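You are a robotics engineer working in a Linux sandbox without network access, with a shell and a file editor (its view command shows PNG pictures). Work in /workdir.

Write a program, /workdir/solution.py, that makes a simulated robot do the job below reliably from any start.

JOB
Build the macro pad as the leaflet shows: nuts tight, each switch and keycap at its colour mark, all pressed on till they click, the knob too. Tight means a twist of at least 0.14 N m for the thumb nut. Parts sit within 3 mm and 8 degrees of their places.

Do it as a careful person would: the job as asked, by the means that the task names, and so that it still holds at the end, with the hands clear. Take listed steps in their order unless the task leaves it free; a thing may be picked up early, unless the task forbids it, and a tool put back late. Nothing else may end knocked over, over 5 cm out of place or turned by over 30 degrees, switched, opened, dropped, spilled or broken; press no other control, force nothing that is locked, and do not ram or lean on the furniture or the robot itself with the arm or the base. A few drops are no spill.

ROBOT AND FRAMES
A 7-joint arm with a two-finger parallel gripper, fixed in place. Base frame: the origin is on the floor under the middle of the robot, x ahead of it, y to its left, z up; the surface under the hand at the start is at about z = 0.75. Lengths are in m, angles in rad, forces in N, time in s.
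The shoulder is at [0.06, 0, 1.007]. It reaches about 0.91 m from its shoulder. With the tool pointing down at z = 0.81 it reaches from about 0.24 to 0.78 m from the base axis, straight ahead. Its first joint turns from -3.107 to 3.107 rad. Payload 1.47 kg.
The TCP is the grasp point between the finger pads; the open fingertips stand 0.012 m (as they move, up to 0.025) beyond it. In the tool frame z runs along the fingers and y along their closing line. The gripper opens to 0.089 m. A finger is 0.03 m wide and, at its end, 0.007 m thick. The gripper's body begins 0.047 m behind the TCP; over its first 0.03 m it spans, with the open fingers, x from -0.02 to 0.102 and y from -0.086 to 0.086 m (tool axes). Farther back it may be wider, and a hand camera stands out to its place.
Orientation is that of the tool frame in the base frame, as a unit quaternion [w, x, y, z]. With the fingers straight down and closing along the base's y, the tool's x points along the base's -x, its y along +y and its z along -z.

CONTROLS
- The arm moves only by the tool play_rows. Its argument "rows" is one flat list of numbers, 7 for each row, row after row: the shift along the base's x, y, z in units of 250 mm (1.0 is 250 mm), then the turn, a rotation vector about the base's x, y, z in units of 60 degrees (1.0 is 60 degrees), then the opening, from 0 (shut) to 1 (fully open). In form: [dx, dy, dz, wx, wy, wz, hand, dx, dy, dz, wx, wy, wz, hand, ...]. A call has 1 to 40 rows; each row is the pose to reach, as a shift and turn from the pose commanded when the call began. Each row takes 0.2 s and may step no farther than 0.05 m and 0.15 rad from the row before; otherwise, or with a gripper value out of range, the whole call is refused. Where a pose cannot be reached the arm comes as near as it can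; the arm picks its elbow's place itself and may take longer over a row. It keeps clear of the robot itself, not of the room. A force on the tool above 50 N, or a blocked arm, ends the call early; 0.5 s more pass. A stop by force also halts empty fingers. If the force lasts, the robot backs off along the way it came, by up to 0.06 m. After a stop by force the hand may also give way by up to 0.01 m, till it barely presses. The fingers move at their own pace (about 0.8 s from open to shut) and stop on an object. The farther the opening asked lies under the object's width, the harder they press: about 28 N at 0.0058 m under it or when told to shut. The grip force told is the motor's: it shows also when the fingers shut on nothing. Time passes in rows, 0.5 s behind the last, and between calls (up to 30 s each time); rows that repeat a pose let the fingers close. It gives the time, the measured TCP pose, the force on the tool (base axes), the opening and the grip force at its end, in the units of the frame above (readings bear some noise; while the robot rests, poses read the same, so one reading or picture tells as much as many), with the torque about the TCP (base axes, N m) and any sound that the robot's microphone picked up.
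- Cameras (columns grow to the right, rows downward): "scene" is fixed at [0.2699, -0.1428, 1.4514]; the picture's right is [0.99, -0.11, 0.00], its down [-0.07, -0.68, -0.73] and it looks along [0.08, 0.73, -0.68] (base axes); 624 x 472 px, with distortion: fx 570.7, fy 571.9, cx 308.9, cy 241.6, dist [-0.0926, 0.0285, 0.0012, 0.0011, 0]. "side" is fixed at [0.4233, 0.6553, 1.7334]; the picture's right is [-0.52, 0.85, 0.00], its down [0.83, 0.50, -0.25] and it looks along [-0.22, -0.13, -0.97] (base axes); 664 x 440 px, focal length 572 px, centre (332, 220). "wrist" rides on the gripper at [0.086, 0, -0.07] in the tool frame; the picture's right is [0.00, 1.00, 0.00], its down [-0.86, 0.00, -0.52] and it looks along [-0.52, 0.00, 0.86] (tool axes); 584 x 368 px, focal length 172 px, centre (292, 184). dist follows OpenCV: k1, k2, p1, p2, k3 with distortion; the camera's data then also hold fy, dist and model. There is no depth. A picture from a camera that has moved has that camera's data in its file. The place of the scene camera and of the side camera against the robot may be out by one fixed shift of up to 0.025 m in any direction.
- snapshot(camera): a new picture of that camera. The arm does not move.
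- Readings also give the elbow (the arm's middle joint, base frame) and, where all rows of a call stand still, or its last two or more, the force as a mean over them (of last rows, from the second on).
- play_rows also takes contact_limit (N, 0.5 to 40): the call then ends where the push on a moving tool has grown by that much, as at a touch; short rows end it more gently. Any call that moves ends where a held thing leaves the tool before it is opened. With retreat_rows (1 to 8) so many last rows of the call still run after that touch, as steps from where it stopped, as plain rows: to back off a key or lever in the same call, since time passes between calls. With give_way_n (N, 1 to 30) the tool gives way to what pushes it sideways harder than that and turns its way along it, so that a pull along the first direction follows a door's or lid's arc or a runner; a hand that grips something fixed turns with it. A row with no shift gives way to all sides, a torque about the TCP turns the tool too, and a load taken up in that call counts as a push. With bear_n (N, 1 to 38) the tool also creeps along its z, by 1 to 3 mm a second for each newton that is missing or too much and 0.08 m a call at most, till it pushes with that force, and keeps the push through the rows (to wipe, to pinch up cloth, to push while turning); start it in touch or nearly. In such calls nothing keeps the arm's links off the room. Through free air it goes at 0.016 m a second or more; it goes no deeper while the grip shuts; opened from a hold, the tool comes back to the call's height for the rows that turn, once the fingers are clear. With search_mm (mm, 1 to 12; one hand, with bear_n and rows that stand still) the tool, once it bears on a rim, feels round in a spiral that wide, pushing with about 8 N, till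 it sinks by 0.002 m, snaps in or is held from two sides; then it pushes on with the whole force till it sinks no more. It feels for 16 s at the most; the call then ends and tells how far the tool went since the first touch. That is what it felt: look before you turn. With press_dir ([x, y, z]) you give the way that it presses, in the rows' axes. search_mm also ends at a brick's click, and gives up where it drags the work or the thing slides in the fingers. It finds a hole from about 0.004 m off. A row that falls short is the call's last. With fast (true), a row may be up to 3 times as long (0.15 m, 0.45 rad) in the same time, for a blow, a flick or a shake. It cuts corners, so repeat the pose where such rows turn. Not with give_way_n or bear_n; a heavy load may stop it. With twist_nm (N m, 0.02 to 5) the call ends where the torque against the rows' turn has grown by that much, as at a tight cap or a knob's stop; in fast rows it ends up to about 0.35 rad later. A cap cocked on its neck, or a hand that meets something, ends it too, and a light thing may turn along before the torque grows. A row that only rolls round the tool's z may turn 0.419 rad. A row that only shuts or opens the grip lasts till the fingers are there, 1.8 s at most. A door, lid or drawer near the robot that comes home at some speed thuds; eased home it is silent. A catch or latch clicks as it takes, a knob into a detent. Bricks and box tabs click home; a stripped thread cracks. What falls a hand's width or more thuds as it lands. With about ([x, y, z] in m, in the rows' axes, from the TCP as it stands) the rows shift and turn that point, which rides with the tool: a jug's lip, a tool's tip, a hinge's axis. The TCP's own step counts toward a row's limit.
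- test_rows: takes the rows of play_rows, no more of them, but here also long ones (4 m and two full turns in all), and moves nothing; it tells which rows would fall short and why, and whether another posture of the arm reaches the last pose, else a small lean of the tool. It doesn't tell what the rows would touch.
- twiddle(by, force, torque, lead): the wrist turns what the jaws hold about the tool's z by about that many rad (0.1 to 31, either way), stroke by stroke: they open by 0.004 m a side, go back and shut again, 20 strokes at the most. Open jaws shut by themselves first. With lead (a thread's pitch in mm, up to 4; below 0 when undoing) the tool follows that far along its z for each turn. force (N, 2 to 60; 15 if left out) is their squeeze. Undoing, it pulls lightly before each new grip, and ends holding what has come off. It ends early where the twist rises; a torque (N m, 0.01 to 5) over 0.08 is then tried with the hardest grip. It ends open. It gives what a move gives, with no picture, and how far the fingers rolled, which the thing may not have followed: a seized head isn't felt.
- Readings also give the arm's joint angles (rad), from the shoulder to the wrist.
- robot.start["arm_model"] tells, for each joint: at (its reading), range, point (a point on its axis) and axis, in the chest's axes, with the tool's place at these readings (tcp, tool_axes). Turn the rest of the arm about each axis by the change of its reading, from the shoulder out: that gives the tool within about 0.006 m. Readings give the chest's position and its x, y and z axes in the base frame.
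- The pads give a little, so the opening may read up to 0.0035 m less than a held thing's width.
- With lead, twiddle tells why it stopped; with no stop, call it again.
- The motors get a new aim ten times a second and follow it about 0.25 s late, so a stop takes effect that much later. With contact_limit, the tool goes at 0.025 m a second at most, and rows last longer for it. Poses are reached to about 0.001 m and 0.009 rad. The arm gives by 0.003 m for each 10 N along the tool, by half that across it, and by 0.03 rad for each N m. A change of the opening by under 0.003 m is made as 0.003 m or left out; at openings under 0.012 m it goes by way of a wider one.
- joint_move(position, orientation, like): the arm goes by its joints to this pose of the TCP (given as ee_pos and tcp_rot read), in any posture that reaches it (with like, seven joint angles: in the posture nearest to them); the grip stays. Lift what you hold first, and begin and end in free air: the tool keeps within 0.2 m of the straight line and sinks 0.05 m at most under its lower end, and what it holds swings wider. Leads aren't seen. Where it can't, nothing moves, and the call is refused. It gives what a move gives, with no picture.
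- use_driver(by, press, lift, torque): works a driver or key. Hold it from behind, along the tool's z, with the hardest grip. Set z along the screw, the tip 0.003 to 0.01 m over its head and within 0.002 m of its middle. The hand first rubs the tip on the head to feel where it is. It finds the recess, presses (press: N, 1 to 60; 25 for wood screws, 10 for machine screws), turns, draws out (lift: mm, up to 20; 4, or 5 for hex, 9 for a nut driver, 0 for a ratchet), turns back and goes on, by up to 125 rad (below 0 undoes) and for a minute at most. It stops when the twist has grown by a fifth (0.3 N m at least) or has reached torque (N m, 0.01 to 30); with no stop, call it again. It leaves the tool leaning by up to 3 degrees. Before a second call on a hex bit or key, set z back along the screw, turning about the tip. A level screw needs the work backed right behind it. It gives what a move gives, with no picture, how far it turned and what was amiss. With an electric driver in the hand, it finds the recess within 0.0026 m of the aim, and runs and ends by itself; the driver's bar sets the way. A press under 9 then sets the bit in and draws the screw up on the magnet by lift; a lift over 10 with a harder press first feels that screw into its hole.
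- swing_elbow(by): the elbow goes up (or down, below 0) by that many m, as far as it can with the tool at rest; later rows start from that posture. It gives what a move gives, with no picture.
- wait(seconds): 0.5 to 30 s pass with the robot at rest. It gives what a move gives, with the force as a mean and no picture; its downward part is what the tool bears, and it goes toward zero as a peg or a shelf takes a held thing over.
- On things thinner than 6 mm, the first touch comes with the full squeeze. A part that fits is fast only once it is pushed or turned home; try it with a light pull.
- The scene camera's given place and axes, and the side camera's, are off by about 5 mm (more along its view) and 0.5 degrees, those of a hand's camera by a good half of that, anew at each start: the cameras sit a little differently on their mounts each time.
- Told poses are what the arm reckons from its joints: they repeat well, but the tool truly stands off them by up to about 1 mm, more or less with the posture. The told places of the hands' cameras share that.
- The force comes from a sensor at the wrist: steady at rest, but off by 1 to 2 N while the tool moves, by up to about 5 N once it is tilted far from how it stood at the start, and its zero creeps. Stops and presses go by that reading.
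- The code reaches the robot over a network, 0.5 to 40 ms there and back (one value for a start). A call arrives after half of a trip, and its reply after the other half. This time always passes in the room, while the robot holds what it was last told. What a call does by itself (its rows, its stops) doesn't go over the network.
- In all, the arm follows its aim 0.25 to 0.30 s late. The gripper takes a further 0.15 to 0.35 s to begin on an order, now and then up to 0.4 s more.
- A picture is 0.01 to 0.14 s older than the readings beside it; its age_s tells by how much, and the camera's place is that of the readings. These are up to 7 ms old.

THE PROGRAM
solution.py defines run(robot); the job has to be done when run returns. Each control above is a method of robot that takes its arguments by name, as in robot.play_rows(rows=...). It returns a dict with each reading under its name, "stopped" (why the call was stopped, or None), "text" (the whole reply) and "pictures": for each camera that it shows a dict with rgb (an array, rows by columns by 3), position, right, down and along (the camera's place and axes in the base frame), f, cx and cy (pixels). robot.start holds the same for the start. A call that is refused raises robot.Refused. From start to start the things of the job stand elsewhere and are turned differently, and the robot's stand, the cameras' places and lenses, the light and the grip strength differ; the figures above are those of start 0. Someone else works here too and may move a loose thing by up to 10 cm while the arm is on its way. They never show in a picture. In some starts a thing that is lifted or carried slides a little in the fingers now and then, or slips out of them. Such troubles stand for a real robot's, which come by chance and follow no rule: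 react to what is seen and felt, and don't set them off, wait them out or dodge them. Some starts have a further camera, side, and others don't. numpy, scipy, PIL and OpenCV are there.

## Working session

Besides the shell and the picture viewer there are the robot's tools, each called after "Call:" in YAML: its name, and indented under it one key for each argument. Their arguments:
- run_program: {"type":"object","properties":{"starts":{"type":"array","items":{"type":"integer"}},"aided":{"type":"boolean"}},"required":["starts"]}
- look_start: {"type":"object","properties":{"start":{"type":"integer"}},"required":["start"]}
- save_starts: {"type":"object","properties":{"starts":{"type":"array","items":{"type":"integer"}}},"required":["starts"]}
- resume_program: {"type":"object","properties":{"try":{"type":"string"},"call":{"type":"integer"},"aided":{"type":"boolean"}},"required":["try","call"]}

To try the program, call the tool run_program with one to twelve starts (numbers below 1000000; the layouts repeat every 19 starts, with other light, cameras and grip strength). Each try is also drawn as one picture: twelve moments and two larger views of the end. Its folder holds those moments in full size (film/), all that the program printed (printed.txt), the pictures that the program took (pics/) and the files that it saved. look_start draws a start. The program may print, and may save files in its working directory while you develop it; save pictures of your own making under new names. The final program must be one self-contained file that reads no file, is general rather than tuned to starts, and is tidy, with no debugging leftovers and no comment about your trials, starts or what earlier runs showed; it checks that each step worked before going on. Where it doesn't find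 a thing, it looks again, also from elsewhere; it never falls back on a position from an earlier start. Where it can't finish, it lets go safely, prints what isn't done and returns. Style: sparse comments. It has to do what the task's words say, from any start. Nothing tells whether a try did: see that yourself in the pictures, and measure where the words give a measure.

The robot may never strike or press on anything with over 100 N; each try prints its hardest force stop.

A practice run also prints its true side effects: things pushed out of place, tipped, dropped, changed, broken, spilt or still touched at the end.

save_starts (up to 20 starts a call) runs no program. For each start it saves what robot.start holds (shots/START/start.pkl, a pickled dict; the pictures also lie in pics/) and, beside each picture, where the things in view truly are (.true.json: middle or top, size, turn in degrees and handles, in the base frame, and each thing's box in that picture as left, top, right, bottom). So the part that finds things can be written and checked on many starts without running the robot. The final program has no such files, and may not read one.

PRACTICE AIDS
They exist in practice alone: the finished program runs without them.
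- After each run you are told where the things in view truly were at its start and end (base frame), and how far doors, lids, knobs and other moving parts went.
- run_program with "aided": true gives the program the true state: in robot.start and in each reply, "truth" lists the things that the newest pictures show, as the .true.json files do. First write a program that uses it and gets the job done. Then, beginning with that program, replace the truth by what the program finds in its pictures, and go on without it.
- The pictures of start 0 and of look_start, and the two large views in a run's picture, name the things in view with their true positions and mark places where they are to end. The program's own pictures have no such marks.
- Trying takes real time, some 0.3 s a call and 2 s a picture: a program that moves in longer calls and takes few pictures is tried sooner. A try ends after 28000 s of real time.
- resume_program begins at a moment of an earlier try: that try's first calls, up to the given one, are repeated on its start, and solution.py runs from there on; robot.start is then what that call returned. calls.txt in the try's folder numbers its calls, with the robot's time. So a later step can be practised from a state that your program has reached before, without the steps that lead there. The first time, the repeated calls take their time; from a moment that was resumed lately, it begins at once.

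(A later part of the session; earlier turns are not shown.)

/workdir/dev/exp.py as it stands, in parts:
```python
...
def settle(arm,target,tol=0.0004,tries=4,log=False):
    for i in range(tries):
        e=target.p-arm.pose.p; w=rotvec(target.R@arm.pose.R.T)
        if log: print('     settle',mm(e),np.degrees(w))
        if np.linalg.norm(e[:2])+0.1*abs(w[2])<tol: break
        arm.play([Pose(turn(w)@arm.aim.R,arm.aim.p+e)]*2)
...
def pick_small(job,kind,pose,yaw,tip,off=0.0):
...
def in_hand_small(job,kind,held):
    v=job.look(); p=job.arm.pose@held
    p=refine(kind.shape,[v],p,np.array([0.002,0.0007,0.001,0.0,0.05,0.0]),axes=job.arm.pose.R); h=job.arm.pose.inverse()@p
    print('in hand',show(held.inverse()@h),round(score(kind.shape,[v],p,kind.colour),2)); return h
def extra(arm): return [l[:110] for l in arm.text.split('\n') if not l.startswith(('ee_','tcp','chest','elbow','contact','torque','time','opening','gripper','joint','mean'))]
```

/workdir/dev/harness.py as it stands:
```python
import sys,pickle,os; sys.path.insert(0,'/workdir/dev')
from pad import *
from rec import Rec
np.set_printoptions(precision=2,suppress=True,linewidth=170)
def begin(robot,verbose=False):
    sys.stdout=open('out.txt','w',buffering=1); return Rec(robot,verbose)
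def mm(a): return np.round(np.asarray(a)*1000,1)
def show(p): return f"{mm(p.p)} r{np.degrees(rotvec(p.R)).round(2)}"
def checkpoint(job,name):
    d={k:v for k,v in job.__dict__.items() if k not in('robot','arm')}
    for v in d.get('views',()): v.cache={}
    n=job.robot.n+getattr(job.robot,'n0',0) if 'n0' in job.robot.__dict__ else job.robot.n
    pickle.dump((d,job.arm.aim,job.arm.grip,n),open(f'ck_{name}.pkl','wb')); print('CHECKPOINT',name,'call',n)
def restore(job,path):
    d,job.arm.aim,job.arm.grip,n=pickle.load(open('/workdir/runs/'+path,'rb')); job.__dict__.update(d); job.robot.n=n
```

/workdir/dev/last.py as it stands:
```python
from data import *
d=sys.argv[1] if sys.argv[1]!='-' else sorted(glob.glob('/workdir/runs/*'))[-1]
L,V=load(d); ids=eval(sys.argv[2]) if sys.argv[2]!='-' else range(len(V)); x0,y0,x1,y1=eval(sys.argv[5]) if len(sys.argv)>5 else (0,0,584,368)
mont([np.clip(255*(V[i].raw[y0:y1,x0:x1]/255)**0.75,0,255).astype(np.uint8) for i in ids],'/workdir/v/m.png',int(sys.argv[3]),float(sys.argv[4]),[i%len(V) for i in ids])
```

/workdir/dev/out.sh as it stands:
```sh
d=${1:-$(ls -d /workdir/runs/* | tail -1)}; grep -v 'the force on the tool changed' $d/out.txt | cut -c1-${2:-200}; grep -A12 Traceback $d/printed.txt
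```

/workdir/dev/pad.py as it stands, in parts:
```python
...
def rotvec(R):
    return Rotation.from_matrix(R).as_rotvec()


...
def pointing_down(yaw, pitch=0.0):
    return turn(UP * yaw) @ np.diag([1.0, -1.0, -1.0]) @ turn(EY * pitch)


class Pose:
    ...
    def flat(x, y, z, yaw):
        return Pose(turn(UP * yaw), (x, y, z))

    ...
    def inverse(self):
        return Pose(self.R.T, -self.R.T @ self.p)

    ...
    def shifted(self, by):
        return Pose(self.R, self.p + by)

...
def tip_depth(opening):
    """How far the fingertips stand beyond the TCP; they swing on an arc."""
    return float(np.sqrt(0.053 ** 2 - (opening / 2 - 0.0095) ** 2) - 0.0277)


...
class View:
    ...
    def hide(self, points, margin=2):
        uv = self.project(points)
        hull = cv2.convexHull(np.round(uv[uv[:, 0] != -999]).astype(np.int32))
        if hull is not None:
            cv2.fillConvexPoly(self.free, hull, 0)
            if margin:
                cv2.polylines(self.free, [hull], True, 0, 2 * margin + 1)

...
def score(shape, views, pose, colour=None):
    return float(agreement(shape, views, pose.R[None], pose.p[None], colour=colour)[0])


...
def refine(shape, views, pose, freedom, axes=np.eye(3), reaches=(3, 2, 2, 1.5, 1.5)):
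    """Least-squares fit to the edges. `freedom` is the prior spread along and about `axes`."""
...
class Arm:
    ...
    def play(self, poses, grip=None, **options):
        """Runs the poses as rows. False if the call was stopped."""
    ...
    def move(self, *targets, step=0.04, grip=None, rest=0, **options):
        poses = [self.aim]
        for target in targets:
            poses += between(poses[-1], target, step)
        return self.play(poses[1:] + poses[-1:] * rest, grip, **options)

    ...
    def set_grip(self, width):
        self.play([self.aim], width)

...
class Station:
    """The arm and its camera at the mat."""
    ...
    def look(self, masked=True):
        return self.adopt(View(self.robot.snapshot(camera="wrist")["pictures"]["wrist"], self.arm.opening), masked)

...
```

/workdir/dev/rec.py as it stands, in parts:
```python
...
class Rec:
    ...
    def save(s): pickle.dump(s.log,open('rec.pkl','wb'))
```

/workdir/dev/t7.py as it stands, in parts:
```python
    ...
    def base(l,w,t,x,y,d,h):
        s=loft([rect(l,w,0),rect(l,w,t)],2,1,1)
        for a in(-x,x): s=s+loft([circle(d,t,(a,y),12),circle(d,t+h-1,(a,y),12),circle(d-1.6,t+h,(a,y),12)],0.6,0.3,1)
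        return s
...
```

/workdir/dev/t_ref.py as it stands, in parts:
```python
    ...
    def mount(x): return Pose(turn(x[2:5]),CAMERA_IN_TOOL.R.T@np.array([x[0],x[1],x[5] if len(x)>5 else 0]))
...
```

```bash
cd /workdir; cat runs/013_start31/solution.py; cat runs/015_start31/solution.py; bash dev/out.sh runs/015_start31 | tail -30; tail -40 runs/018_start31/printed.txt | cut -c1-220
```

```text
import sys; sys.path.insert(0,'/workdir/dev')
from exp import *
def run(robot):
    robot=begin(robot); job=Station(robot); arm=job.arm; restore(job,'012_start31/ck_e.pkl')
    try:
        mouth,held,base=job.mouth,job.held,job.base
        t=mouth.shifted(0.003*UP)@held.inverse(); arm.move(t,rest=1); settle(arm,t)
        arm.move(arm.aim.shifted(-0.011*UP),step=0.0015,contact_limit=3); print(show(mouth.inverse()@arm.pose@held),arm.force); print(arm.text)
        checkpoint(job,'f')
        for i in range(5):
            arm.call('twiddle',by=6.28 if i==0 else 31,torque=0.2,lead=0.8); print(show(mouth.inverse()@arm.pose@held),arm.force,arm.torque,arm.opening); print([l for l in arm.text.split('\n') if not l.startswith(('ee_','tcp','chest','elbow','contact','torque'))])
            v=job.look(); p=Pose(mouth.R,mouth.p-0.005*UP); p=evolve(NUT.shape,[v],p.R[None],p.p[None],np.array([0.0003,0.0003,0.004,0,0,0]),'brass',brood=30)[0]; print('nut seen',mm(mouth.local(p.p)))
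            if arm.stopped: break
    finally: robot.save()
import sys; sys.path.insert(0,'/workdir/dev')
from exp import *
def extra(arm): return [l for l in arm.text.split('\n') if not l.startswith(('ee_','tcp','chest','elbow','contact','torque','time','opening','gripper','joint','mean'))]
def run(robot):
    robot=begin(robot); job=Station(robot); arm=job.arm; restore(job,'013_start31/ck_f.pkl'); robot.n=139; arm.aim=arm.pose
    try:
        mouth,held,base=job.mouth,job.held,job.base
        def st(t):
            p=mouth.inverse()@arm.pose@held; print(t,mm(p.p),round(np.degrees(p.yaw)),arm.force,arm.torque,arm.opening,arm.squeeze,extra(arm))
        st('start'); c=arm.pose.p.copy(); az=azimuth(c)
        for i in range(8):
            arm.move(Pose(pointing_down(az+2.5),c),grip=0.03); arm.set_grip(0.0); st('shut')
            n=25; rows=[Pose(pointing_down(az+2.5-5*k/n),c-UP*0.00125*5*k/n/6.283) for k in range(1,n+1)]
            arm.play(rows,twist_nm=0.1); st('turned'); c[2]=arm.pose.p[2]
            if arm.stopped: break
            arm.set_grip(0.03)
        for k in range(6):
            a=arm.aim; arm.play([Pose(turn(-UP*0.05*k)@a.R,a.p) for k in(1,2,2,2)]); st('more')
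            if abs(arm.torque[2])>0.3: break
        arm.set_grip(0.03); arm.fly(arm.aim.shifted(0.04*UP),step=0.01); job.look()
        checkpoint(job,'g')
    finally: robot.save()
start [ 0.5 -0.  -4.2] 102 [0.1 0.2 0. ] [-0.03  0.02 -0.01] 0.0297 0.1 ['taken']
shut [ 0.2  0.5 -3.5] 47 [ 0.4  0.4 -0.3] [-0.03  0.06 -0.02] 0.0216 25.8 []
turned [ 0.2  0.4 -4.9] 120 [ 0.4 -0.4 -0.2] [-0.05  0.05 -0.02] 0.0216 25.9 []
shut [ 0.1  0.1 -4.4] 47 [ 0.3  0.7 -0.2] [-0.03  0.01  0.01] 0.0219 26.1 []
turned [ 0.4  0.5 -5.6] 120 [-0.4 -0.2 -0.2] [-0.03  0.   -0.03] 0.0219 25.6 []
shut [ 0.2  0.1 -5.4] 47 [0.2 0.3 0.1] [-0.04  0.04  0.  ] 0.0216 25.5 []
turned [ 0.4  0.2 -6.7] 120 [0.  0.1 0.1] [-0.05  0.03  0.03] 0.0216 25.9 []
shut [ 0.2  0.5 -6.7] 47 [0.4 0.2 0.3] [-0.06  0.05  0.  ] 0.0216 25.9 []
turned [ 0.2  0.7 -8. ] 120 [-0.8 -1.9  0.1] [-0.05  0.03  0.01] 0.0216 25.7 []
shut [ 0.5  0.4 -7.7] 47 [0.7 0.8 0.5] [-0.03  0.1  -0.01] 0.0219 25.6 []
turned [ 0.2  0.9 -9.1] 120 [-1.3 -2.5 -0.2] [-0.05  0.03  0.01] 0.0219 25.8 []
shut [ 0.4  0.2 -8.7] 47 [ 0.4  0.5 -0.1] [0.01 0.03 0.02] 0.0216 25.6 []
turned [ 0.4  0.6 -9.9] 121 [-0.1  0.  -0.1] [-0.09 -0.02  0.02] 0.0216 25.9 []
shut [ 0.3  0.1 -9.8] 47 [ 0.2 -0.2  0.2] [-0.01  0.03  0.  ] 0.0219 25.8 []
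  #179 t293.1 play_rows {'twist_nm': 0.1} [0.5365, 0.3803, 0.8036] F [0.2, 0.3, 0.0] T -0.04 o 0.0219 26.1 stopped in row 6: the torque grew by the amount asked; the commanded pose i
turned [ 0.2 -0.  -9.9] -5 [0.2 0.3 0. ] [-0.05  0.   -0.04] 0.0219 26.1 ['stopped in row 6: the torque grew by the amount asked; the commanded pose is now the measured one']
more [  0.1   0.  -10. ] -10 [ 0.2  0.3 -0.2] [-0.04  0.03  0.01] 0.0219 26.1 []
more [  0.1   0.  -10. ] -16 [ 0.4 -0.3  0.1] [0.02 0.03 0.05] 0.0219 26.3 []
more [  0.1   0.  -10. ] -22 [0.2 0.4 0.1] [-0.03  0.05  0.05] 0.0219 26.2 []
more [  0.1   0.1 -10. ] -28 [ 0.3 -0.1  0.1] [-0.01  0.01  0.04] 0.0219 25.8 []
more [  0.1   0.1 -10. ] -33 [-0.1  0.3  0.2] [0.   0.03 0.06] 0.0219 25.9 []
more [  0.    0.  -10.1] -39 [0.3 0.  0.4] [-0.04  0.03  0.07] 0.0219 25.9 []
CHECKPOINT g call 188
```

```bash
cd /workdir; cat > solution.py <<'E'
import sys; sys.path.insert(0,'/workdir/dev')
from exp import *
def run(robot):
    robot=begin(robot); job=Station(robot); arm=job.arm; restore(job,'015_start31/ck_g.pkl'); robot.n=188
    job.mount=job.mount.shifted(CAMERA_IN_TOOL.R.T@(0,0,-0.001))
    try:
        print(job.__dict__.keys()); base=job.base; print(show(base)); parts=dict(job.parts)
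        plate=Pose(base.R,(*base.p[:2],0.776)); yaw=base.yaw+np.pi
        for c,x,off in zip(COLOURS[:3],KEYS,(0,0.0006,0.0012)):
            k=SWITCHES[c]; held=pick_small(job,k,parts[k.name],yaw,0.0058,off=0.003)
            seat=plate@Pose.flat(x*MM,0,0.002-0.0048+k.height/2,np.pi)
            t=seat.shifted(0.012*UP)@held.inverse()
            arm.fly(t.shifted(0.03*UP),t,step=0.03); held=in_hand_small(job,k,held)
            v=job.look(); v.hide(arm.pose.at(held.at(k.hull))); p=refine(PLATE.shape,[v],plate,FLAT); print('plate',show(plate.inverse()@p),score(PLATE.shape,[v],p))
            seat=p@Pose.flat(x*MM+off,0,0.002-0.0048+k.height/2,np.pi)
            def st(t):
                q=seat.inverse()@arm.pose@held; print(t,show(q),arm.force,arm.torque,arm.opening,arm.squeeze,extra(arm))
            t=seat.shifted(0.008*UP)@held.inverse(); arm.move(t,rest=1); settle(arm,t); st('above')
            arm.move(arm.aim.shifted(-0.010*UP),step=0.0015,contact_limit=3); st('touch')
            for j in range(5):
                arm.move(arm.aim.shifted(-0.002*UP),rest=2); st('push')
                if 'click' in arm.text: break
            arm.move(arm.aim.shifted(0.003*UP),rest=1); st('ease'); arm.set_grip(0.024); arm.fly(arm.aim.shifted(0.03*UP),step=0.01); job.look()
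        checkpoint(job,'h')
    finally: robot.save()
E
```

```text
(no output)
```

Call:
resume_program:
  try: "015_start31"
  call: 188

```text
start 31: the program ran to its end; ended at 392 s after 81 calls; force stops 0; side effects: none; picture: runs/019_start31/film.png
truly, at the start (base frame, m): circuit board middle [0.269, 0.614, 0.773], turned -45.0 degrees; spacer frame middle [0.151, 0.52, 0.766], turned 142.0 degrees; switch plate middle [0.216, 0.569, 0.765], turned -45.0 degrees; thumb nut middle [0.583, 0.299, 0.761], turned 148.0 degrees; thumb nut middle [0.677, 0.298, 0.76], turned 150.0 degrees; red key switch middle [0.429, 0.32, 0.764], turned -132.0 degrees; orange key switch middle [0.336, 0.442, 0.764], turned -45.0 degrees; yellow key switch middle [0.513, 0.265, 0.764], turned -45.0 degrees; green key switch middle [0.373, 0.455, 0.764], turned 52.0 degrees; blue key switch middle [0.501, 0.298, 0.764], turned 65.0 degrees; purple key switch middle [0.372, 0.375, 0.764], turned 125.0 degrees; red keycap middle [0.322, 0.357, 0.761], turned -45.0 degrees; orange keycap middle [0.438, 0.241, 0.761], turned 100.0 degrees; yellow keycap middle [0.302, 0.302, 0.761], turned 3.0 degrees; green keycap middle [0.481, 0.218, 0.761], turned -139.0 degrees; blue keycap middle [0.243, 0.396, 0.761], turned 168.0 degrees
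truly, at the end (base frame, m): circuit board middle [0.459, 0.446, 0.779], turned -45.0 degrees; spacer frame middle [0.461, 0.447, 0.774], turned -45.0 degrees; switch plate middle [0.461, 0.447, 0.777], turned -45.0 degrees; thumb nut middle [0.537, 0.38, 0.783], turned -112.0 degrees; thumb nut middle [0.676, 0.298, 0.76], turned 148.0 degrees; red key switch middle [0.41, 0.498, 0.78], turned -135.0 degrees; orange key switch middle [0.426, 0.482, 0.781], turned -45.0 degrees; yellow key switch middle [0.442, 0.466, 0.78], turned -45.0 degrees; green key switch middle [0.373, 0.455, 0.764], turned 52.0 degrees; blue key switch middle [0.501, 0.298, 0.764], turned 65.0 degrees; purple key switch middle [0.372, 0.375, 0.764], turned 125.0 degrees; red keycap middle [0.322, 0.357, 0.761], turned -45.0 degrees; orange keycap middle [0.438, 0.241, 0.761], turned 100.0 degrees; yellow keycap middle [0.302, 0.302, 0.761], turned 3.0 degrees; green keycap middle [0.481, 0.218, 0.761], turned -139.0 degrees; blue keycap middle [0.243, 0.396, 0.761], turned 168.0 degrees
```

```bash
cd /workdir; bash dev/out.sh
```

```text
dict_keys(['robot', 'arm', 'mount', 'gain', 'mat', 'layers', 'parts', 'base', 'held', 'mouth'])
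[459.7 445.9 756.6] r[  0.     0.   -44.97]
red switch 0.84 [428.8 320.2 765.7] r[-0.36 -0.07 48.45]
grip 0.0157 17.6 [0.3 0.4 0. ]
in hand [-0.3 -0.1 -0. ] r[ 0.   -0.32  0.  ] 0.57
plate [0.6 0.3 0. ] r[ 0.    0.   -0.27] 0.6199161263225944
above [-0.7  0.2  8.2] r[ 0.13 -0.02  0.13] [ 0.4  0.4 -0.2] [-0.05  0.06  0.  ] 0.0157 18.4 []
push [-0.8  0.1  2.5] r[ 0.02 -0.07  0.13] [ 0.2  0.2 -0.3] [-0.03  0.03  0.  ] 0.0157 17.9 []
push [-0.7  0.2  1.7] r[ 0.02 -0.07  0.13] [-0.3 -0.3  2.3] [-0.05  0.05  0.  ] 0.0157 17.7 []
push [-0.6  0.1  1.5] r[ 0.02 -0.07  0.13] [-1.2 -1.5  5.1] [-0.09  0.07 -0.01] 0.0157 18.1 []
  #210 t327.5 play_rows {} [0.4118, 0.4948, 0.8041] F [-1.3, -1.6, 6.5] T -0.01 o 0.0157 18.1 heard: snap
push [-0.8 -0.2  0. ] r[0.19 0.13 0.13] [-1.3 -1.6  6.5] [-0.23  0.13 -0.01] 0.0157 18.1 ['heard: snap']
push [-0.8 -0.3  0.1] r[0.19 0.13 0.13] [-2.3 -3.1  8.8] [-0.23  0.13 -0.01] 0.0157 18.1 []
ease [-0.7 -0.3  0.1] r[0.19 0.13 0.13] [-1.2 -1.6  5.6] [-0.18  0.1  -0.01] 0.0157 18.3 []
orange switch 0.84 [336.  442.3 765.3] r[ 0.36 -0.68 44.86]
grip 0.0157 18.7 [0.  0.2 0. ]
in hand [-0.2 -0.1  0.2] r[-0.    1.48  0.01] 0.49
plate [0.6 0.9 0. ] r[0.   0.   0.17] 0.6434431362131289
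above [0.6 0.6 7.6] r[ 0.33 -0.24  0.24] [ 0.   0.1 -0.1] [-0.01  0.01  0.01] 0.0157 18.0 []
push [ 0.3 -0.3  1.7] r[ 0.08 -0.22  0.23] [-0.1  0.7  2.3] [-0.04  0.02  0.01] 0.0157 18.5 []
push [ 0.4 -0.4  1.6] r[ 0.08 -0.22  0.23] [-1.3 -0.7  5.6] [-0.09  0.03  0.  ] 0.0157 18.2 []
push [ 0.4 -0.4  1.6] r[-0.03 -0.26  0.13] [-2.6 -2.4  8.9] [-0.13  0.04 -0.02] 0.0157 18.4 []
push [ 0.3 -0.6  1.1] r[ 0.03 -0.11  0.13] [-3.2 -3.1 11. ] [-0.19  0.02 -0.04] 0.0157 18.3 []
push [ 0.3 -1.   1. ] r[-0.12 -0.05  0.12] [-2.5 -3.6 12.6] [-0.2   0.03 -0.05] 0.0157 18.7 []
ease [ 0.4 -1.   1.2] r[-0.07 -0.16  0.12] [-1.9 -2.7 10.4] [-0.17  0.02 -0.04] 0.0157 18.2 []
yellow switch 0.84 [512.9 265.7 765.9] r[-0.64 -1.05 45.13]
grip 0.0157 18.5 [ 0.   0.1 -0.1]
in hand [-0.2  0.   0. ] r[0.   1.08 0.  ] 0.63
plate [0.6 1.5 0. ] r[ 0.    0.   -0.19] 0.6274516057020761
above [ 0.1 -0.2  7.6] r[ 0.15 -0.47 -0.21] [-0.2  0.2 -0.4] [-0.03 -0.02  0.  ] 0.0157 18.5 []
push [ 0.4 -0.4  5.2] r[ 0.21 -0.32 -0.21] [-1.  -1.5  3.3] [-0.04  0.08 -0.01] 0.0157 18.5 []
push [ 0.4 -0.4  5.2] r[ 0.21 -0.32 -0.21] [-2.2 -2.8  6.6] [-0.11  0.11 -0.03] 0.0157 18.3 []
  #263 t385.4 play_rows {} [0.4441, 0.4636, 0.8039] F [-2.1, -1.4, 3.2] T 0.0 o 0.0157 18.3 heard: snap
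push [1.  0.2 0.2] r[ 0.26 -0.43 -0.21] [-2.1 -1.4  3.2] [-0.1   0.04  0.  ] 0.0157 18.3 ['heard: snap']
push [1.  0.1 0.2] r[ 0.26 -0.43 -0.21] [-3.7 -2.8  6.3] [-0.15  0.08  0.01] 0.0157 18.7 []
push [1.  0.1 0.2] r[ 0.26 -0.43 -0.21] [-4.9 -4.4  9.7] [-0.18  0.12  0.01] 0.0157 18.7 []
ease [1.  0.1 0.2] r[ 0.26 -0.43 -0.21] [-3.1 -2.1  4.8] [-0.12  0.08  0.01] 0.0157 17.8 []
CHECKPOINT h call 269
```

```bash
cd /workdir; grep -n 'force on the tool changed' runs/019_start31/out.txt | cut -c1-260; cd dev; python3 last.py - "[3,4,8,9,13,14]" 3 1.6 142,80,442,320
```

```text
8:  #206 t322.9 play_rows {'contact_limit': 3} [0.4116, 0.4944, 0.8081] F [0.3, 0.4, -0.3] T 0.0 o 0.0157 18.4 stopped in row 5: the force on the tool changed by as much as was asked; th
9:touch [-0.8  0.2  4.1] r[ 0.13 -0.02  0.13] [ 0.3  0.4 -0.3] [-0.06  0.04  0.  ] 0.0157 18.4 ['stopped in row 5: the force on the tool changed by as much as was asked; the commanded pose now lies on the ro']
22:  #233 t351.6 play_rows {'contact_limit': 3} [0.4279, 0.4791, 0.8044] F [-0.1, 0.0, 0.2] T 0.0 o 0.0157 18.5 stopped in row 7: the force on the tool changed by as much as was asked; th
23:touch [ 0.4 -0.1  1.9] r[ 0.33 -0.24  0.24] [-0.1  0.   0.2] [-0.03  0.01  0.  ] 0.0157 18.5 ['stopped in row 7: the force on the tool changed by as much as was asked; the commanded pose now lies on the ro']
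35:  #260 t381.9 play_rows {'contact_limit': 3} [0.4449, 0.4635, 0.809] F [0.1, -0.1, 0.0] T 0.0 o 0.0157 18.2 stopped in row 4: the force on the tool changed by as much as was asked; th
36:touch [ 0.4 -0.3  5.3] r[ 0.15 -0.47 -0.21] [ 0.1 -0.1  0. ] [0.   0.06 0.  ] 0.0157 18.2 ['stopped in row 4: the force on the tool changed by as much as was asked; the commanded pose now lies on the ro']
```

View /workdir/v/m.png

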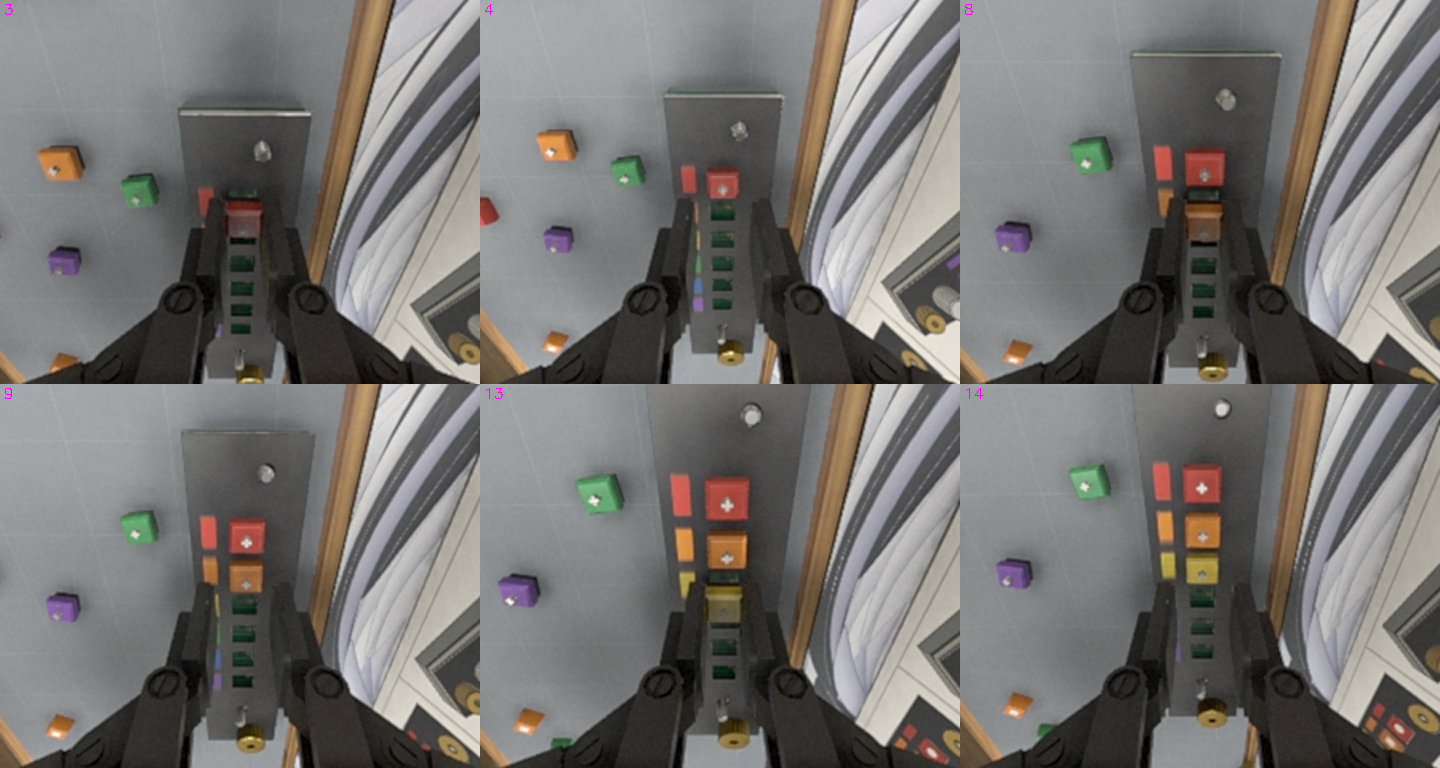

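```bash
cd /workdir; cat > solution.py <<'E'
import sys; sys.path.insert(0,'/workdir/dev')
from exp import *
def run(robot):
    robot=begin(robot); job=Station(robot); arm=job.arm; restore(job,'019_start31/ck_h.pkl')
    try:
        base=job.base; parts=dict(job.parts)
        plate=Pose(base.R,(*base.p[:2],0.776))@Pose.flat(0.0006,0.0009,0,0); yaw=base.yaw+np.pi
        def st(t):
            q=seat.inverse()@arm.pose@held; print(t,mm(q.p),np.degrees(rotvec(q.R)).round(1),arm.force,arm.torque,arm.opening,arm.squeeze,[e[:200] for e in arm.text.split('\n') if not e.startswith(('ee_','tcp','chest','elbow','contact','torque','opening','gripper','joint','mean','stopped in row'))])
        # orange: press with shut fingertips? first regrip
        k=SWITCHES['orange']; seat=plate@Pose.flat(KEYS[1]*MM,0,0.002-0.0048+k.height/2,np.pi)
        g=Pose(pointing_down(yaw),seat.p+UP*(tip_depth(k.width)+0.0085-k.height/2+0.001)); held=g.inverse()@seat.shifted(0.001*UP)
        arm.fly(g.shifted(0.02*UP)); arm.move(g,step=0.004,contact_limit=4,rest=1); arm.set_grip(0); st('regrip')
        for f in(10,15,20,25):
            arm.play([arm.aim]*6,bear_n=f); st(f'bear {f}')
            if 'snap' in arm.text: break
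        arm.set_grip(0.024); st('open'); arm.fly(arm.aim.shifted(0.03*UP),step=0.01); job.look()
        for c,x,off,mode in zip(COLOURS[3:],KEYS[3:],((0,0),(0.0015,0),(0,0.0018)),({},{'search_mm':3},{'search_mm':3})):
            k=SWITCHES[c]; held=pick_small(job,k,parts[k.name],yaw,0.0058,off=0.003); arm.set_grip(0); print('sq',arm.squeeze)
            seat=plate@Pose.flat(x*MM,0,0.002-0.0048+k.height/2,np.pi)
            t=seat.shifted(0.012*UP)@held.inverse()
            arm.fly(t.shifted(0.03*UP),t,step=0.03); held=in_hand_small(job,k,held)
            v=job.look(); v.hide(arm.pose.at(held.at(k.hull))); p=refine(PLATE.shape,[v],plate,FLAT); print('plate',show(plate.inverse()@p),score(PLATE.shape,[v],p))
            seat=p@Pose.flat(x*MM,0,0.002-0.0048+k.height/2,np.pi)
            t=seat@Pose.flat(*off,0.007,0)@held.inverse(); arm.move(t,rest=1); settle(arm,t); st('above')
            arm.play([arm.aim]*10,bear_n=20,**mode); st('bear')
            if 'snap' not in arm.text: arm.play([arm.aim]*6,bear_n=25); st('bear2')
            arm.set_grip(0.024); st('open'); arm.fly(arm.aim.shifted(0.03*UP),step=0.01); job.look()
        checkpoint(job,'i')
    finally: robot.save()
E
```

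```text
(no output)
```

Call:
resume_program:
  try: "019_start31"
  call: 269

```text
start 31: the program ran to its end; ended at 479 s after 71 calls; force stops 0; side effects: none; picture: runs/020_start31/film.png
truly, at the start (base frame, m): circuit board middle [0.269, 0.614, 0.773], turned -45.0 degrees; spacer frame middle [0.151, 0.52, 0.766], turned 142.0 degrees; switch plate middle [0.216, 0.569, 0.765], turned -45.0 degrees; thumb nut middle [0.583, 0.299, 0.761], turned 148.0 degrees; thumb nut middle [0.677, 0.298, 0.76], turned 150.0 degrees; red key switch middle [0.429, 0.32, 0.764], turned -132.0 degrees; orange key switch middle [0.336, 0.442, 0.764], turned -45.0 degrees; yellow key switch middle [0.513, 0.265, 0.764], turned -45.0 degrees; green key switch middle [0.373, 0.455, 0.764], turned 52.0 degrees; blue key switch middle [0.501, 0.298, 0.764], turned 65.0 degrees; purple key switch middle [0.372, 0.375, 0.764], turned 125.0 degrees; red keycap middle [0.322, 0.357, 0.761], turned -45.0 degrees; orange keycap middle [0.438, 0.241, 0.761], turned 100.0 degrees; yellow keycap middle [0.302, 0.302, 0.761], turned 3.0 degrees; green keycap middle [0.481, 0.218, 0.761], turned -139.0 degrees; blue keycap middle [0.243, 0.396, 0.761], turned 168.0 degrees
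truly, at the end (base frame, m): circuit board middle [0.46, 0.446, 0.779], turned -45.0 degrees; spacer frame middle [0.461, 0.447, 0.774], turned -45.0 degrees; switch plate middle [0.461, 0.447, 0.777], turned -45.0 degrees; thumb nut middle [0.537, 0.38, 0.783], turned -112.0 degrees; thumb nut middle [0.676, 0.298, 0.76], turned 148.0 degrees; red key switch middle [0.41, 0.498, 0.78], turned -135.0 degrees; orange key switch middle [0.426, 0.482, 0.78], turned -45.0 degrees; yellow key switch middle [0.442, 0.466, 0.78], turned -46.0 degrees; green key switch middle [0.373, 0.455, 0.764], turned 52.0 degrees; blue key switch middle [0.474, 0.434, 0.78], turned 45.0 degrees; purple key switch middle [0.489, 0.418, 0.78], turned 135.0 degrees; red keycap middle [0.322, 0.357, 0.761], turned -45.0 degrees; orange keycap middle [0.438, 0.241, 0.761], turned 100.0 degrees; yellow keycap middle [0.302, 0.302, 0.761], turned 3.0 degrees; green keycap middle [0.481, 0.218, 0.761], turned -139.0 degrees; blue keycap middle [0.243, 0.396, 0.761], turned 168.0 degrees
```

```bash
cd /workdir; grep -v '^  #' $(ls -d runs/* | tail -1)/out.txt | cut -c1-400
```

```text
regrip [ 0.4 -1.   4.7] [-0.1 -0.3 -0.1] [-0.2 -0.2  4.3] [-0.06  0.04  0.  ] 0.0035 23.8 ['time: 396.3']
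bear 10 [ 0.1 -0.8  3.5] [-0.1 -0.1 -0.1] [-1.7 -2.8  9.4] [-0.14  0.09  0.  ] 0.0035 23.7 ['time: 398.0', 'heard: snap']
open [-0.7 -0.6  3.7] [-0.  -0.3 -0.1] [ 0.   0.5 -0.2] [-0.07  0.02  0.  ] 0.024 0.0 ['time: 400.2']
green switch 0.79 [373.7 455.9 764.7] r[ 0.   0.  52.4]
grip 0.0081 0.1 [-0.1  0.6 -0.2]
sq 21.4
in hand [-0. -0.  0.] r[-0. -0. -0.] 0.01
plate [ 0.3 -0.1  0. ] r[ 0.   0.  -0.4] 0.6321761950622506
above [ 0.4 -0.4  7.4] [ 0.1 -0.3  0.4] [ 0.   0.3 -0.4] [-0.03  0.01  0.01] 0.0 21.3 ['time: 418.8']
bear [ 0.1 -2.7 -9.1] [-0.4 -0.4  0.4] [-6.2 -7.1 25.8] [-0.22  0.26  0.04] 0.0 20.0 ['time: 421.3']
bear2 [ 0.1 -3.3 -9. ] [-0.4 -0.3  0.4] [-5.4 -6.7 24. ] [-0.18  0.15  0.02] 0.0 19.7 ['time: 423.1']
open [ 0.  -4.6 -8.1] [-0.5 -0.2  0.4] [1.  1.4 2.3] [-0.06 -0.01  0.01] 0.024 0.0 ['time: 424.6']
blue switch 0.83 [501.7 298.1 764.6] r[ 0.   0.  64.7]
grip 0.0157 18.1 [ 0.1  0.5 -0.2]
sq 18.5
in hand [-0.2 -0.1  0.2] r[0.   0.49 0.  ] 0.61
plate [ 0.3 -0.5  0. ] r[ 0.    0.   -0.22] 0.6546330567262243
above [1.1 0.5 7. ] [ 0.4  0.1 -0.1] [ 0.1  0.3 -0.1] [-0.05  0.03  0.  ] 0.0157 17.7 ['time: 445.1']
bear [-1.4 -0.3 -0.1] [-0.3  0.   0.2] [-0.4  0.4  1.7] [-0.05  0.11  0.01] 0.0157 17.4 ['time: 451.2', 'the tool went since the first touch: [0.0014, -0.0023, -0.005]']
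bear2 [-1.5 -1.9 -1.3] [-0.6  0.1  0.2] [-9.  -8.3 24.5] [-0.31  0.25  0.03] 0.0157 18.0 ['time: 453.0', 'heard: snap']
open [-1.4 -1.7 -0.5] [-0.5  0.3  0.2] [0.3 0.5 0.9] [-0.06  0.    0.01] 0.0235 0.0 ['time: 455.4']
purple switch 0.8 [372.3 375.4 764.9] r[ 1.06  0.26 34.97]
grip 0.0157 17.8 [-0.1  0.3 -0.2]
sq 18.5
in hand [-0.3 -0.3  0.1] r[ 0.   -0.03 -0.  ] 0.56
plate [1.  0.5 0. ] r[ 0.    0.   -0.52] 0.6782728104830603
above [-0.2  1.5  7.2] [-0.3 -0.   0.1] [ 0.4  0.5 -0.1] [-0.06  0.07  0.  ] 0.0157 18.9 ['time: 471.2']
bear [ 1.  -0.  -0.8] [ 0.1  0.4 -0.3] [-0.3  0.   1.7] [-0.12  0.08  0.01] 0.0157 18.2 ['time: 476.8', 'the tool went since the first touch: [-0.0002, 0.0015, -0.001]', 'heard: snap']
open [ 1.2 -0.9 -0.8] [ 0.1  0.3 -0.3] [0.3 0.5 0. ] [-0.06  0.07  0.  ] 0.024 0.0 ['time: 477.7']
CHECKPOINT i call 340
```

```bash
cd /workdir; grep '^  #' $(ls -d runs/* | tail -1)/out.txt | cut -c1-260; cd dev; python3 last.py - "[0,1,2,5,10,15]" 3 1.6 142,80,442,320
```

```text
  #273 t398.0 play_rows {'bear_n': 10} [0.4259, 0.482, 0.8105] F [-1.7, -2.8, 9.4] T 0.0 o 0.0035 23.7 heard: snap
  #283 t408.2 play_rows {'contact_limit': 4} [0.3766, 0.4543, 0.7954] F [0.0, 0.2, 0.6] T 0.01 o 0.0281 0.2 stopped in row 5: the force on the tool changed by as much as was asked; th
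  #318 t451.2 play_rows {'bear_n': 20, 'search_mm': 3} [0.4755, 0.4307, 0.8038] F [-0.4, 0.4, 1.7] T 0.01 o 0.0157 17.4 the tool went since the first touch: [0.0014, -0.0023, -0.005] | stopped in row 10: it sank and bears again, or is held from two sides; the 
  #319 t453.0 play_rows {'bear_n': 25} [0.4766, 0.4317, 0.8026] F [-9.0, -8.3, 24.5] T 0.03 o 0.0157 18.0 heard: snap
  #337 t476.8 play_rows {'bear_n': 20, 'search_mm': 3} [0.4908, 0.416, 0.8037] F [-0.3, 0.0, 1.7] T 0.01 o 0.0157 18.2 the tool went since the first touch: [-0.0002, 0.0015, -0.001] | heard: snap | stopped in row 10: it sank and bears again, or is held from tw
```

View /workdir/v/m.png

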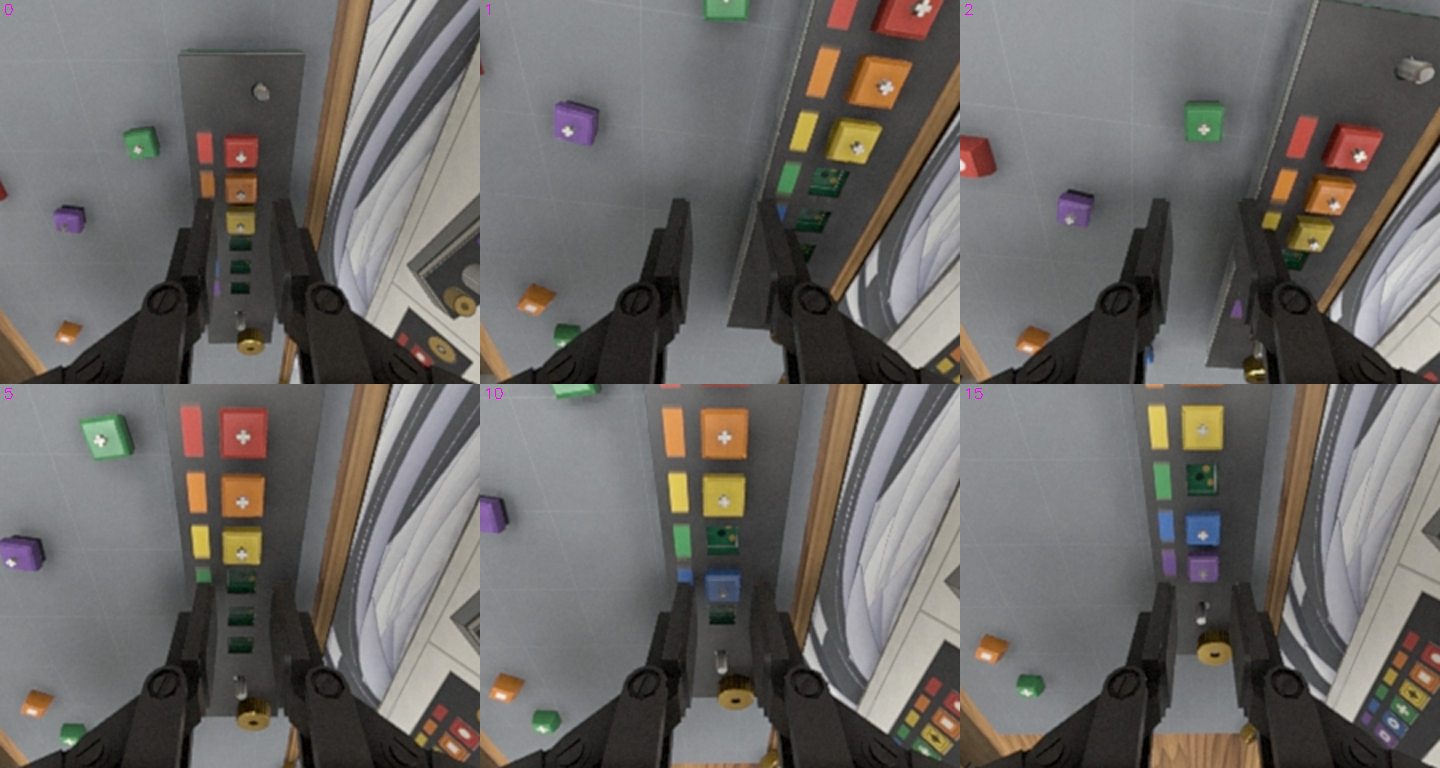

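```bash
cd /workdir; cat > solution.py <<'E'
import sys; sys.path.insert(0,'/workdir/dev')
from exp import *
def run(robot):
    robot=begin(robot); job=Station(robot); arm=job.arm; restore(job,'020_start31/ck_i.pkl')
    try:
        base=job.base; parts=dict(job.parts)
        plate=Pose(base.R,(*base.p[:2],0.776))@Pose.flat(0.0006,0.0005,0,0); yaw=base.yaw+np.pi
        def st(t):
            q=seat.inverse()@arm.pose@held; print(t,mm(q.p),np.degrees(rotvec(q.R)).round(1),arm.force,arm.torque,arm.opening,arm.squeeze,[e[:200] for e in arm.text.split('\n') if not e.startswith(('ee_','tcp','chest','elbow','contact','torque','opening','gripper','joint','mean','stopped in row'))])
        for k,x,off,mode in ((KEYCAPS['red'],KEYS[0],(0,0),0),(KEYCAPS['orange'],KEYS[1],(0.001,0),0),(KEYCAPS['yellow'],KEYS[2],(0,0.0018),1),(KNOB,SHAFT,(0,0),0)):
            held=pick_small(job,k,parts[k.name],yaw,0.001 if k.square else 0.004,off=0.004*k.square); arm.set_grip(0); print('sq',arm.squeeze)
            top=0.002+0.0106 if k.square else 0.013
            seat=plate@Pose.flat(x*MM,0,top+k.height/2,np.pi)
            t=seat.shifted(0.006*UP)@held.inverse()
            arm.fly(t.shifted(0.03*UP),t,step=0.03); held=in_hand_small(job,k,held)
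            v=job.look(); v.hide(arm.pose.at(held.at(k.hull))); p=refine(PLATE.shape,[v],plate,FLAT); print('plate',show(plate.inverse()@p),score(PLATE.shape,[v],p))
            seat=p@Pose.flat(x*MM,0,top+k.height/2,np.pi)
            t=seat@Pose.flat(*off,0.003,0)@held.inverse(); arm.move(t,rest=1); settle(arm,t); st('above')
            if mode: arm.play([arm.aim]*10,bear_n=20,search_mm=3); st('search')
            else:
                for j in range(11):
                    arm.move(arm.aim.shifted(-0.002*UP),rest=2); st('push')
                    if 'heard' in arm.text or arm.force[2]>16: break
            if 'heard' not in arm.text: arm.play([arm.aim]*6,bear_n=22); st('bear2')
            arm.set_grip(k.width+0.007); st('open'); arm.fly(arm.aim.shifted(0.03*UP),step=0.01); job.look()
        checkpoint(job,'j')
    finally: robot.save()
E
```

```text
(no output)
```

Call:
resume_program:
  try: "020_start31"
  call: 340

```text
start 31: the program ran to its end; ended at 603 s after 109 calls; force stops 0; side effects: none; picture: runs/021_start31/film.png
truly, at the start (base frame, m): circuit board middle [0.269, 0.614, 0.773], turned -45.0 degrees; spacer frame middle [0.151, 0.52, 0.766], turned 142.0 degrees; switch plate middle [0.216, 0.569, 0.765], turned -45.0 degrees; thumb nut middle [0.583, 0.299, 0.761], turned 148.0 degrees; thumb nut middle [0.677, 0.298, 0.76], turned 150.0 degrees; red key switch middle [0.429, 0.32, 0.764], turned -132.0 degrees; orange key switch middle [0.336, 0.442, 0.764], turned -45.0 degrees; yellow key switch middle [0.513, 0.265, 0.764], turned -45.0 degrees; green key switch middle [0.373, 0.455, 0.764], turned 52.0 degrees; blue key switch middle [0.501, 0.298, 0.764], turned 65.0 degrees; purple key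 switch middle [0.372, 0.375, 0.764], turned 125.0 degrees; red keycap middle [0.322, 0.357, 0.761], turned -45.0 degrees; orange keycap middle [0.438, 0.241, 0.761], turned 100.0 degrees; yellow keycap middle [0.302, 0.302, 0.761], turned 3.0 degrees; green keycap middle [0.481, 0.218, 0.761], turned -139.0 degrees; blue keycap middle [0.243, 0.396, 0.761], turned 168.0 degrees
truly, at the end (base frame, m): circuit board middle [0.461, 0.447, 0.779], turned -45.0 degrees; spacer frame middle [0.461, 0.446, 0.774], turned -45.0 degrees; switch plate middle [0.46, 0.446, 0.777], turned -45.0 degrees; thumb nut middle [0.537, 0.381, 0.783], turned -112.0 degrees; thumb nut middle [0.676, 0.298, 0.76], turned 148.0 degrees; red key switch middle [0.409, 0.497, 0.78], turned -135.0 degrees; orange key switch middle [0.425, 0.481, 0.78], turned -45.0 degrees; yellow key switch middle [0.441, 0.465, 0.78], turned -45.0 degrees; green key switch middle [0.373, 0.456, 0.764], turned 52.0 degrees; blue key switch middle [0.473, 0.433, 0.78], turned 45.0 degrees; purple key switch middle [0.488, 0.418, 0.78], turned 135.0 degrees; red keycap middle [0.409, 0.497, 0.79], turned -45.0 degrees; orange keycap middle [0.425, 0.481, 0.79], turned 136.0 degrees; yellow keycap middle [0.441, 0.465, 0.79], turned 46.0 degrees; green keycap middle [0.481, 0.218, 0.761], turned -139.0 degrees; blue keycap middle [0.243, 0.396, 0.761], turned 168.0 degrees
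```

```bash
cd /workdir; grep -v '^  #.*heard' $(ls -d runs/* | tail -1)/out.txt | cut -c1-300; grep -A12 Traceback $(ls -d runs/* | tail -1)/printed.txt
```

```text
red keycap 0.9 [322.3 357.5 761.7] r[-0.71 -0.08 44.67]
grip 0.0184 19.6 [0.1 0.7 0. ]
sq 20.8
in hand [-0.9 -1.1  0.6] r[-0.    0.27  0.  ] 0.54
plate [-0.9  1.6  0. ] r[ 0.    0.   -0.31] 0.5036634677434059
above [ 0.4 -0.   2.6] [-0.3  0.   0.1] [ 0.3  0.5 -0.1] [-0.07  0.06  0.  ] 0.0184 20.5 ['time: 497.3']
push [-0.6  0.4  0.9] [-0.3  0.   0.1] [0.2 0.6 0. ] [-0.08  0.04  0.  ] 0.0184 20.6 ['time: 498.4']
push [-0.7  0.2 -1.2] [-0.3  0.   0.1] [ 0.4  0.9 -0.1] [-0.14  0.05  0.01] 0.0184 20.7 ['time: 499.6']
push [-0.5  0.1 -2.9] [-0.3  0.  -0. ] [ 1.7 -0.9  1.1] [-0.12  0.02  0.  ] 0.0184 20.7 ['time: 500.8']
push [-0.5  0.2 -3.3] [-0.4 -0.  -0. ] [ 2.  -1.   3.4] [-0.12  0.01  0.  ] 0.0184 20.3 ['time: 501.9']
push [-0.5  0.  -3.4] [-0.5 -0.1 -0. ] [ 1.5 -2.2  6. ] [-0.11  0.04  0.01] 0.0184 20.3 ['time: 503.1']
push [-0.8 -0.5 -4.6] [-0.6  0.  -0. ] [ 1.1 -3.3  7.9] [-0.11  0.03  0.01] 0.0184 20.1 ['time: 504.2', 'heard: snap']
open [-1.2 -0.5 -4.4] [-0.7  0.1 -0. ] [0.1 0.7 0.1] [-0.11  0.02  0.  ] 0.0243 0.1 ['time: 506.2']
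orange keycap 0.85 [438.3 241.8 762.3] r[ 0.    0.   10.41]
grip 0.0184 22.8 [ 0.1  0.6 -0.1]
sq 22.3
in hand [-0.9 -1.   0.5] r[0.   0.09 0.  ] 0.6
plate [-0.7  0.8  0. ] r[0.   0.   0.33] 0.45943480735775133
above [1.1 0.4 3.5] [ 0.  -0.1  0.1] [ 0.4  0.7 -0.1] [-0.1   0.07  0.  ] 0.0184 22.7 ['time: 527.3']
push [0.9 0.4 1.4] [ 0.2 -0.2  0.1] [0.4 0.5 0. ] [-0.08  0.07  0.  ] 0.0184 22.1 ['time: 528.4']
push [ 0.9  0.4 -0.6] [ 0.  -0.1  0.1] [0.3 0.3 0.1] [-0.05  0.05  0.  ] 0.0184 21.8 ['time: 529.6']
push [ 0.1 -0.1 -2.3] [ 0.  -0.1 -0. ] [ 2.7 -0.6  0.6] [-0.08  0.02 -0.01] 0.0184 22.5 ['time: 530.7']
push [ 0.  -0.4 -2.8] [-0.1 -0.  -0. ] [ 2.3 -1.1  2.4] [-0.09  0.04  0.  ] 0.0184 23.5 ['time: 531.9']
push [ 0.1 -0.6 -3.1] [-0.1 -0.  -0. ] [ 1.6 -2.   5.6] [-0.1   0.07  0.  ] 0.0184 22.4 ['time: 533.0']
push [ 0.2 -0.9 -3.4] [-0.1 -0.   0.1] [ 0.9 -3.1  7.5] [-0.1   0.09  0.01] 0.0184 22.5 ['time: 534.2']
push [-0.5 -1.1 -4.2] [-0.3 -0.1 -0. ] [ 0.1 -5.  10.2] [-0.15  0.09  0.01] 0.0184 22.5 ['time: 535.4', 'heard: snap']
open [-0.6 -1.1 -4.2] [-0.2  0.1  0.1] [ 0.4  0.5 -0.5] [-0.08  0.07  0.01] 0.0243 0.0 ['time: 537.3']
yellow keycap 0.86 [302.4 302.4 762.5] r[1.11 0.11 2.75]
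grip 0.0181 21.4 [ 0.5  0.5 -0.2]
sq 21.6
in hand [-0.8 -0.7  0.5] r[ 0.   -0.12  0.  ] 0.54
plate [-0.6  0.4  0. ] r[ 0.    0.   -0.17] 0.4905673759392308
above [-0.1  1.7  2.8] [ 0.   0.1 -0. ] [ 0.1  0.5 -0.4] [-0.07  0.01  0.  ] 0.0181 21.5 ['time: 557.2']
search [ 0.3 -0.1 -2.8] [-0.3  0.4 -0.1] [0.5 1.2 0. ] [-0.11  0.01  0.  ] 0.0181 21.6 ['time: 560.8', 'the tool went since the first touch: [0.0001, 0.0006, -0.0009]', 'heard: snap']
open [ 0.4 -0.1 -2.8] [-0.3  0.3 -0.1] [ 0.4  0.8 -0.3] [-0.12  0.07  0.  ] 0.0243 0.0 ['time: 562.3']
knob 0.67 [575.4 200.6 765.2] r[0. 0. 0.]
grip 0.0219 20.6 [ 0.5  0.9 -0.2]
sq 25.8
in hand [ 0.9 -0.1  0.4] r[0.   0.95 0.  ] 0.62
plate [-0.5  0.   0. ] r[ 0.    0.   -0.14] 0.6714379532969773
above [-0.   0.   3.2] [-0.2  0.1 -0.4] [ 0.3  0.8 -0.2] [-0.11  0.06  0.01] 0.0219 25.4 ['time: 584.5']
push [0.2 0.1 1. ] [-0.2  0.1 -0.2] [ 0.4  1.3 -0.1] [-0.14  0.1   0.01] 0.0219 25.5 ['time: 585.7']
push [ 0.3 -0.1 -1.3] [-0.2  0.1 -0.2] [ 0.1  1.2 -0.5] [-0.1   0.06  0.01] 0.0219 25.5 ['time: 586.8']
push [ 0.1  0.1 -2.5] [-0.   0.1 -0.4] [ 0.5  0.8 -0.3] [-0.11  0.08  0.01] 0.0219 25.5 ['time: 588.0']
push [ 0.3  0.2 -4.7] [-0.2  0.1 -0.4] [ 0.6  1.  -0.1] [-0.1   0.09  0.01] 0.0219 25.6 ['time: 589.1']
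push [ 0.2  0.3 -6.6] [-0.1  0.  -0.3] [0.5 0.9 0.9] [-0.13  0.07  0.01] 0.0219 25.5 ['time: 590.3']
push [ 0.2 -0.2 -6.7] [-0.1  0.  -0.3] [0.2 0.5 3.1] [-0.14  0.11  0.01] 0.0219 25.9 ['time: 591.5']
push [ 0.3 -0.9 -6.7] [-0.1  0.3 -0.2] [-1.2 -0.8  6. ] [-0.19  0.14  0.02] 0.0219 25.8 ['time: 592.6']
push [ 0.4 -1.  -7.2] [-0.3  0.2 -0.2] [-0.7 -0.4  7.8] [-0.15  0.11  0.01] 0.0219 25.3 ['time: 593.8']
push [ 0.3 -1.2 -7.1] [-0.3  0.2 -0.2] [-1.5 -1.1 10. ] [-0.18  0.15  0.02] 0.0219 25.3 ['time: 594.9']
push [ 0.4 -1.4 -7.3] [-0.3  0.2 -0.2] [-2.7 -2.4 13.2] [-0.21  0.19  0.02] 0.0219 25.6 ['time: 596.1']
push [ 0.4 -1.9 -7.5] [-0.4  0.2 -0.2] [-4.  -3.4 16.3] [-0.21  0.19  0.02] 0.0219 25.3 ['time: 597.2']
bear2 [  0.3  -2.1 -14.9] [-0.4  0.3 -0.2] [-6.9 -5.9 20.7] [-0.32  0.19  0.01] 0.0219 25.1 ['time: 599.0']
open [  0.2  -2.6 -14.6] [-0.4  0.4 -0.2] [0.5 1.4 1.9] [-0.14  0.    0.01] 0.0292 0.0 ['time: 601.2']
CHECKPOINT j call 449
```

```bash
cd /workdir/dev; python3 last.py - "[4,14,15,16,17,18,19]" 4 1.6 172,80,412,320
```

```text
(no output)
```

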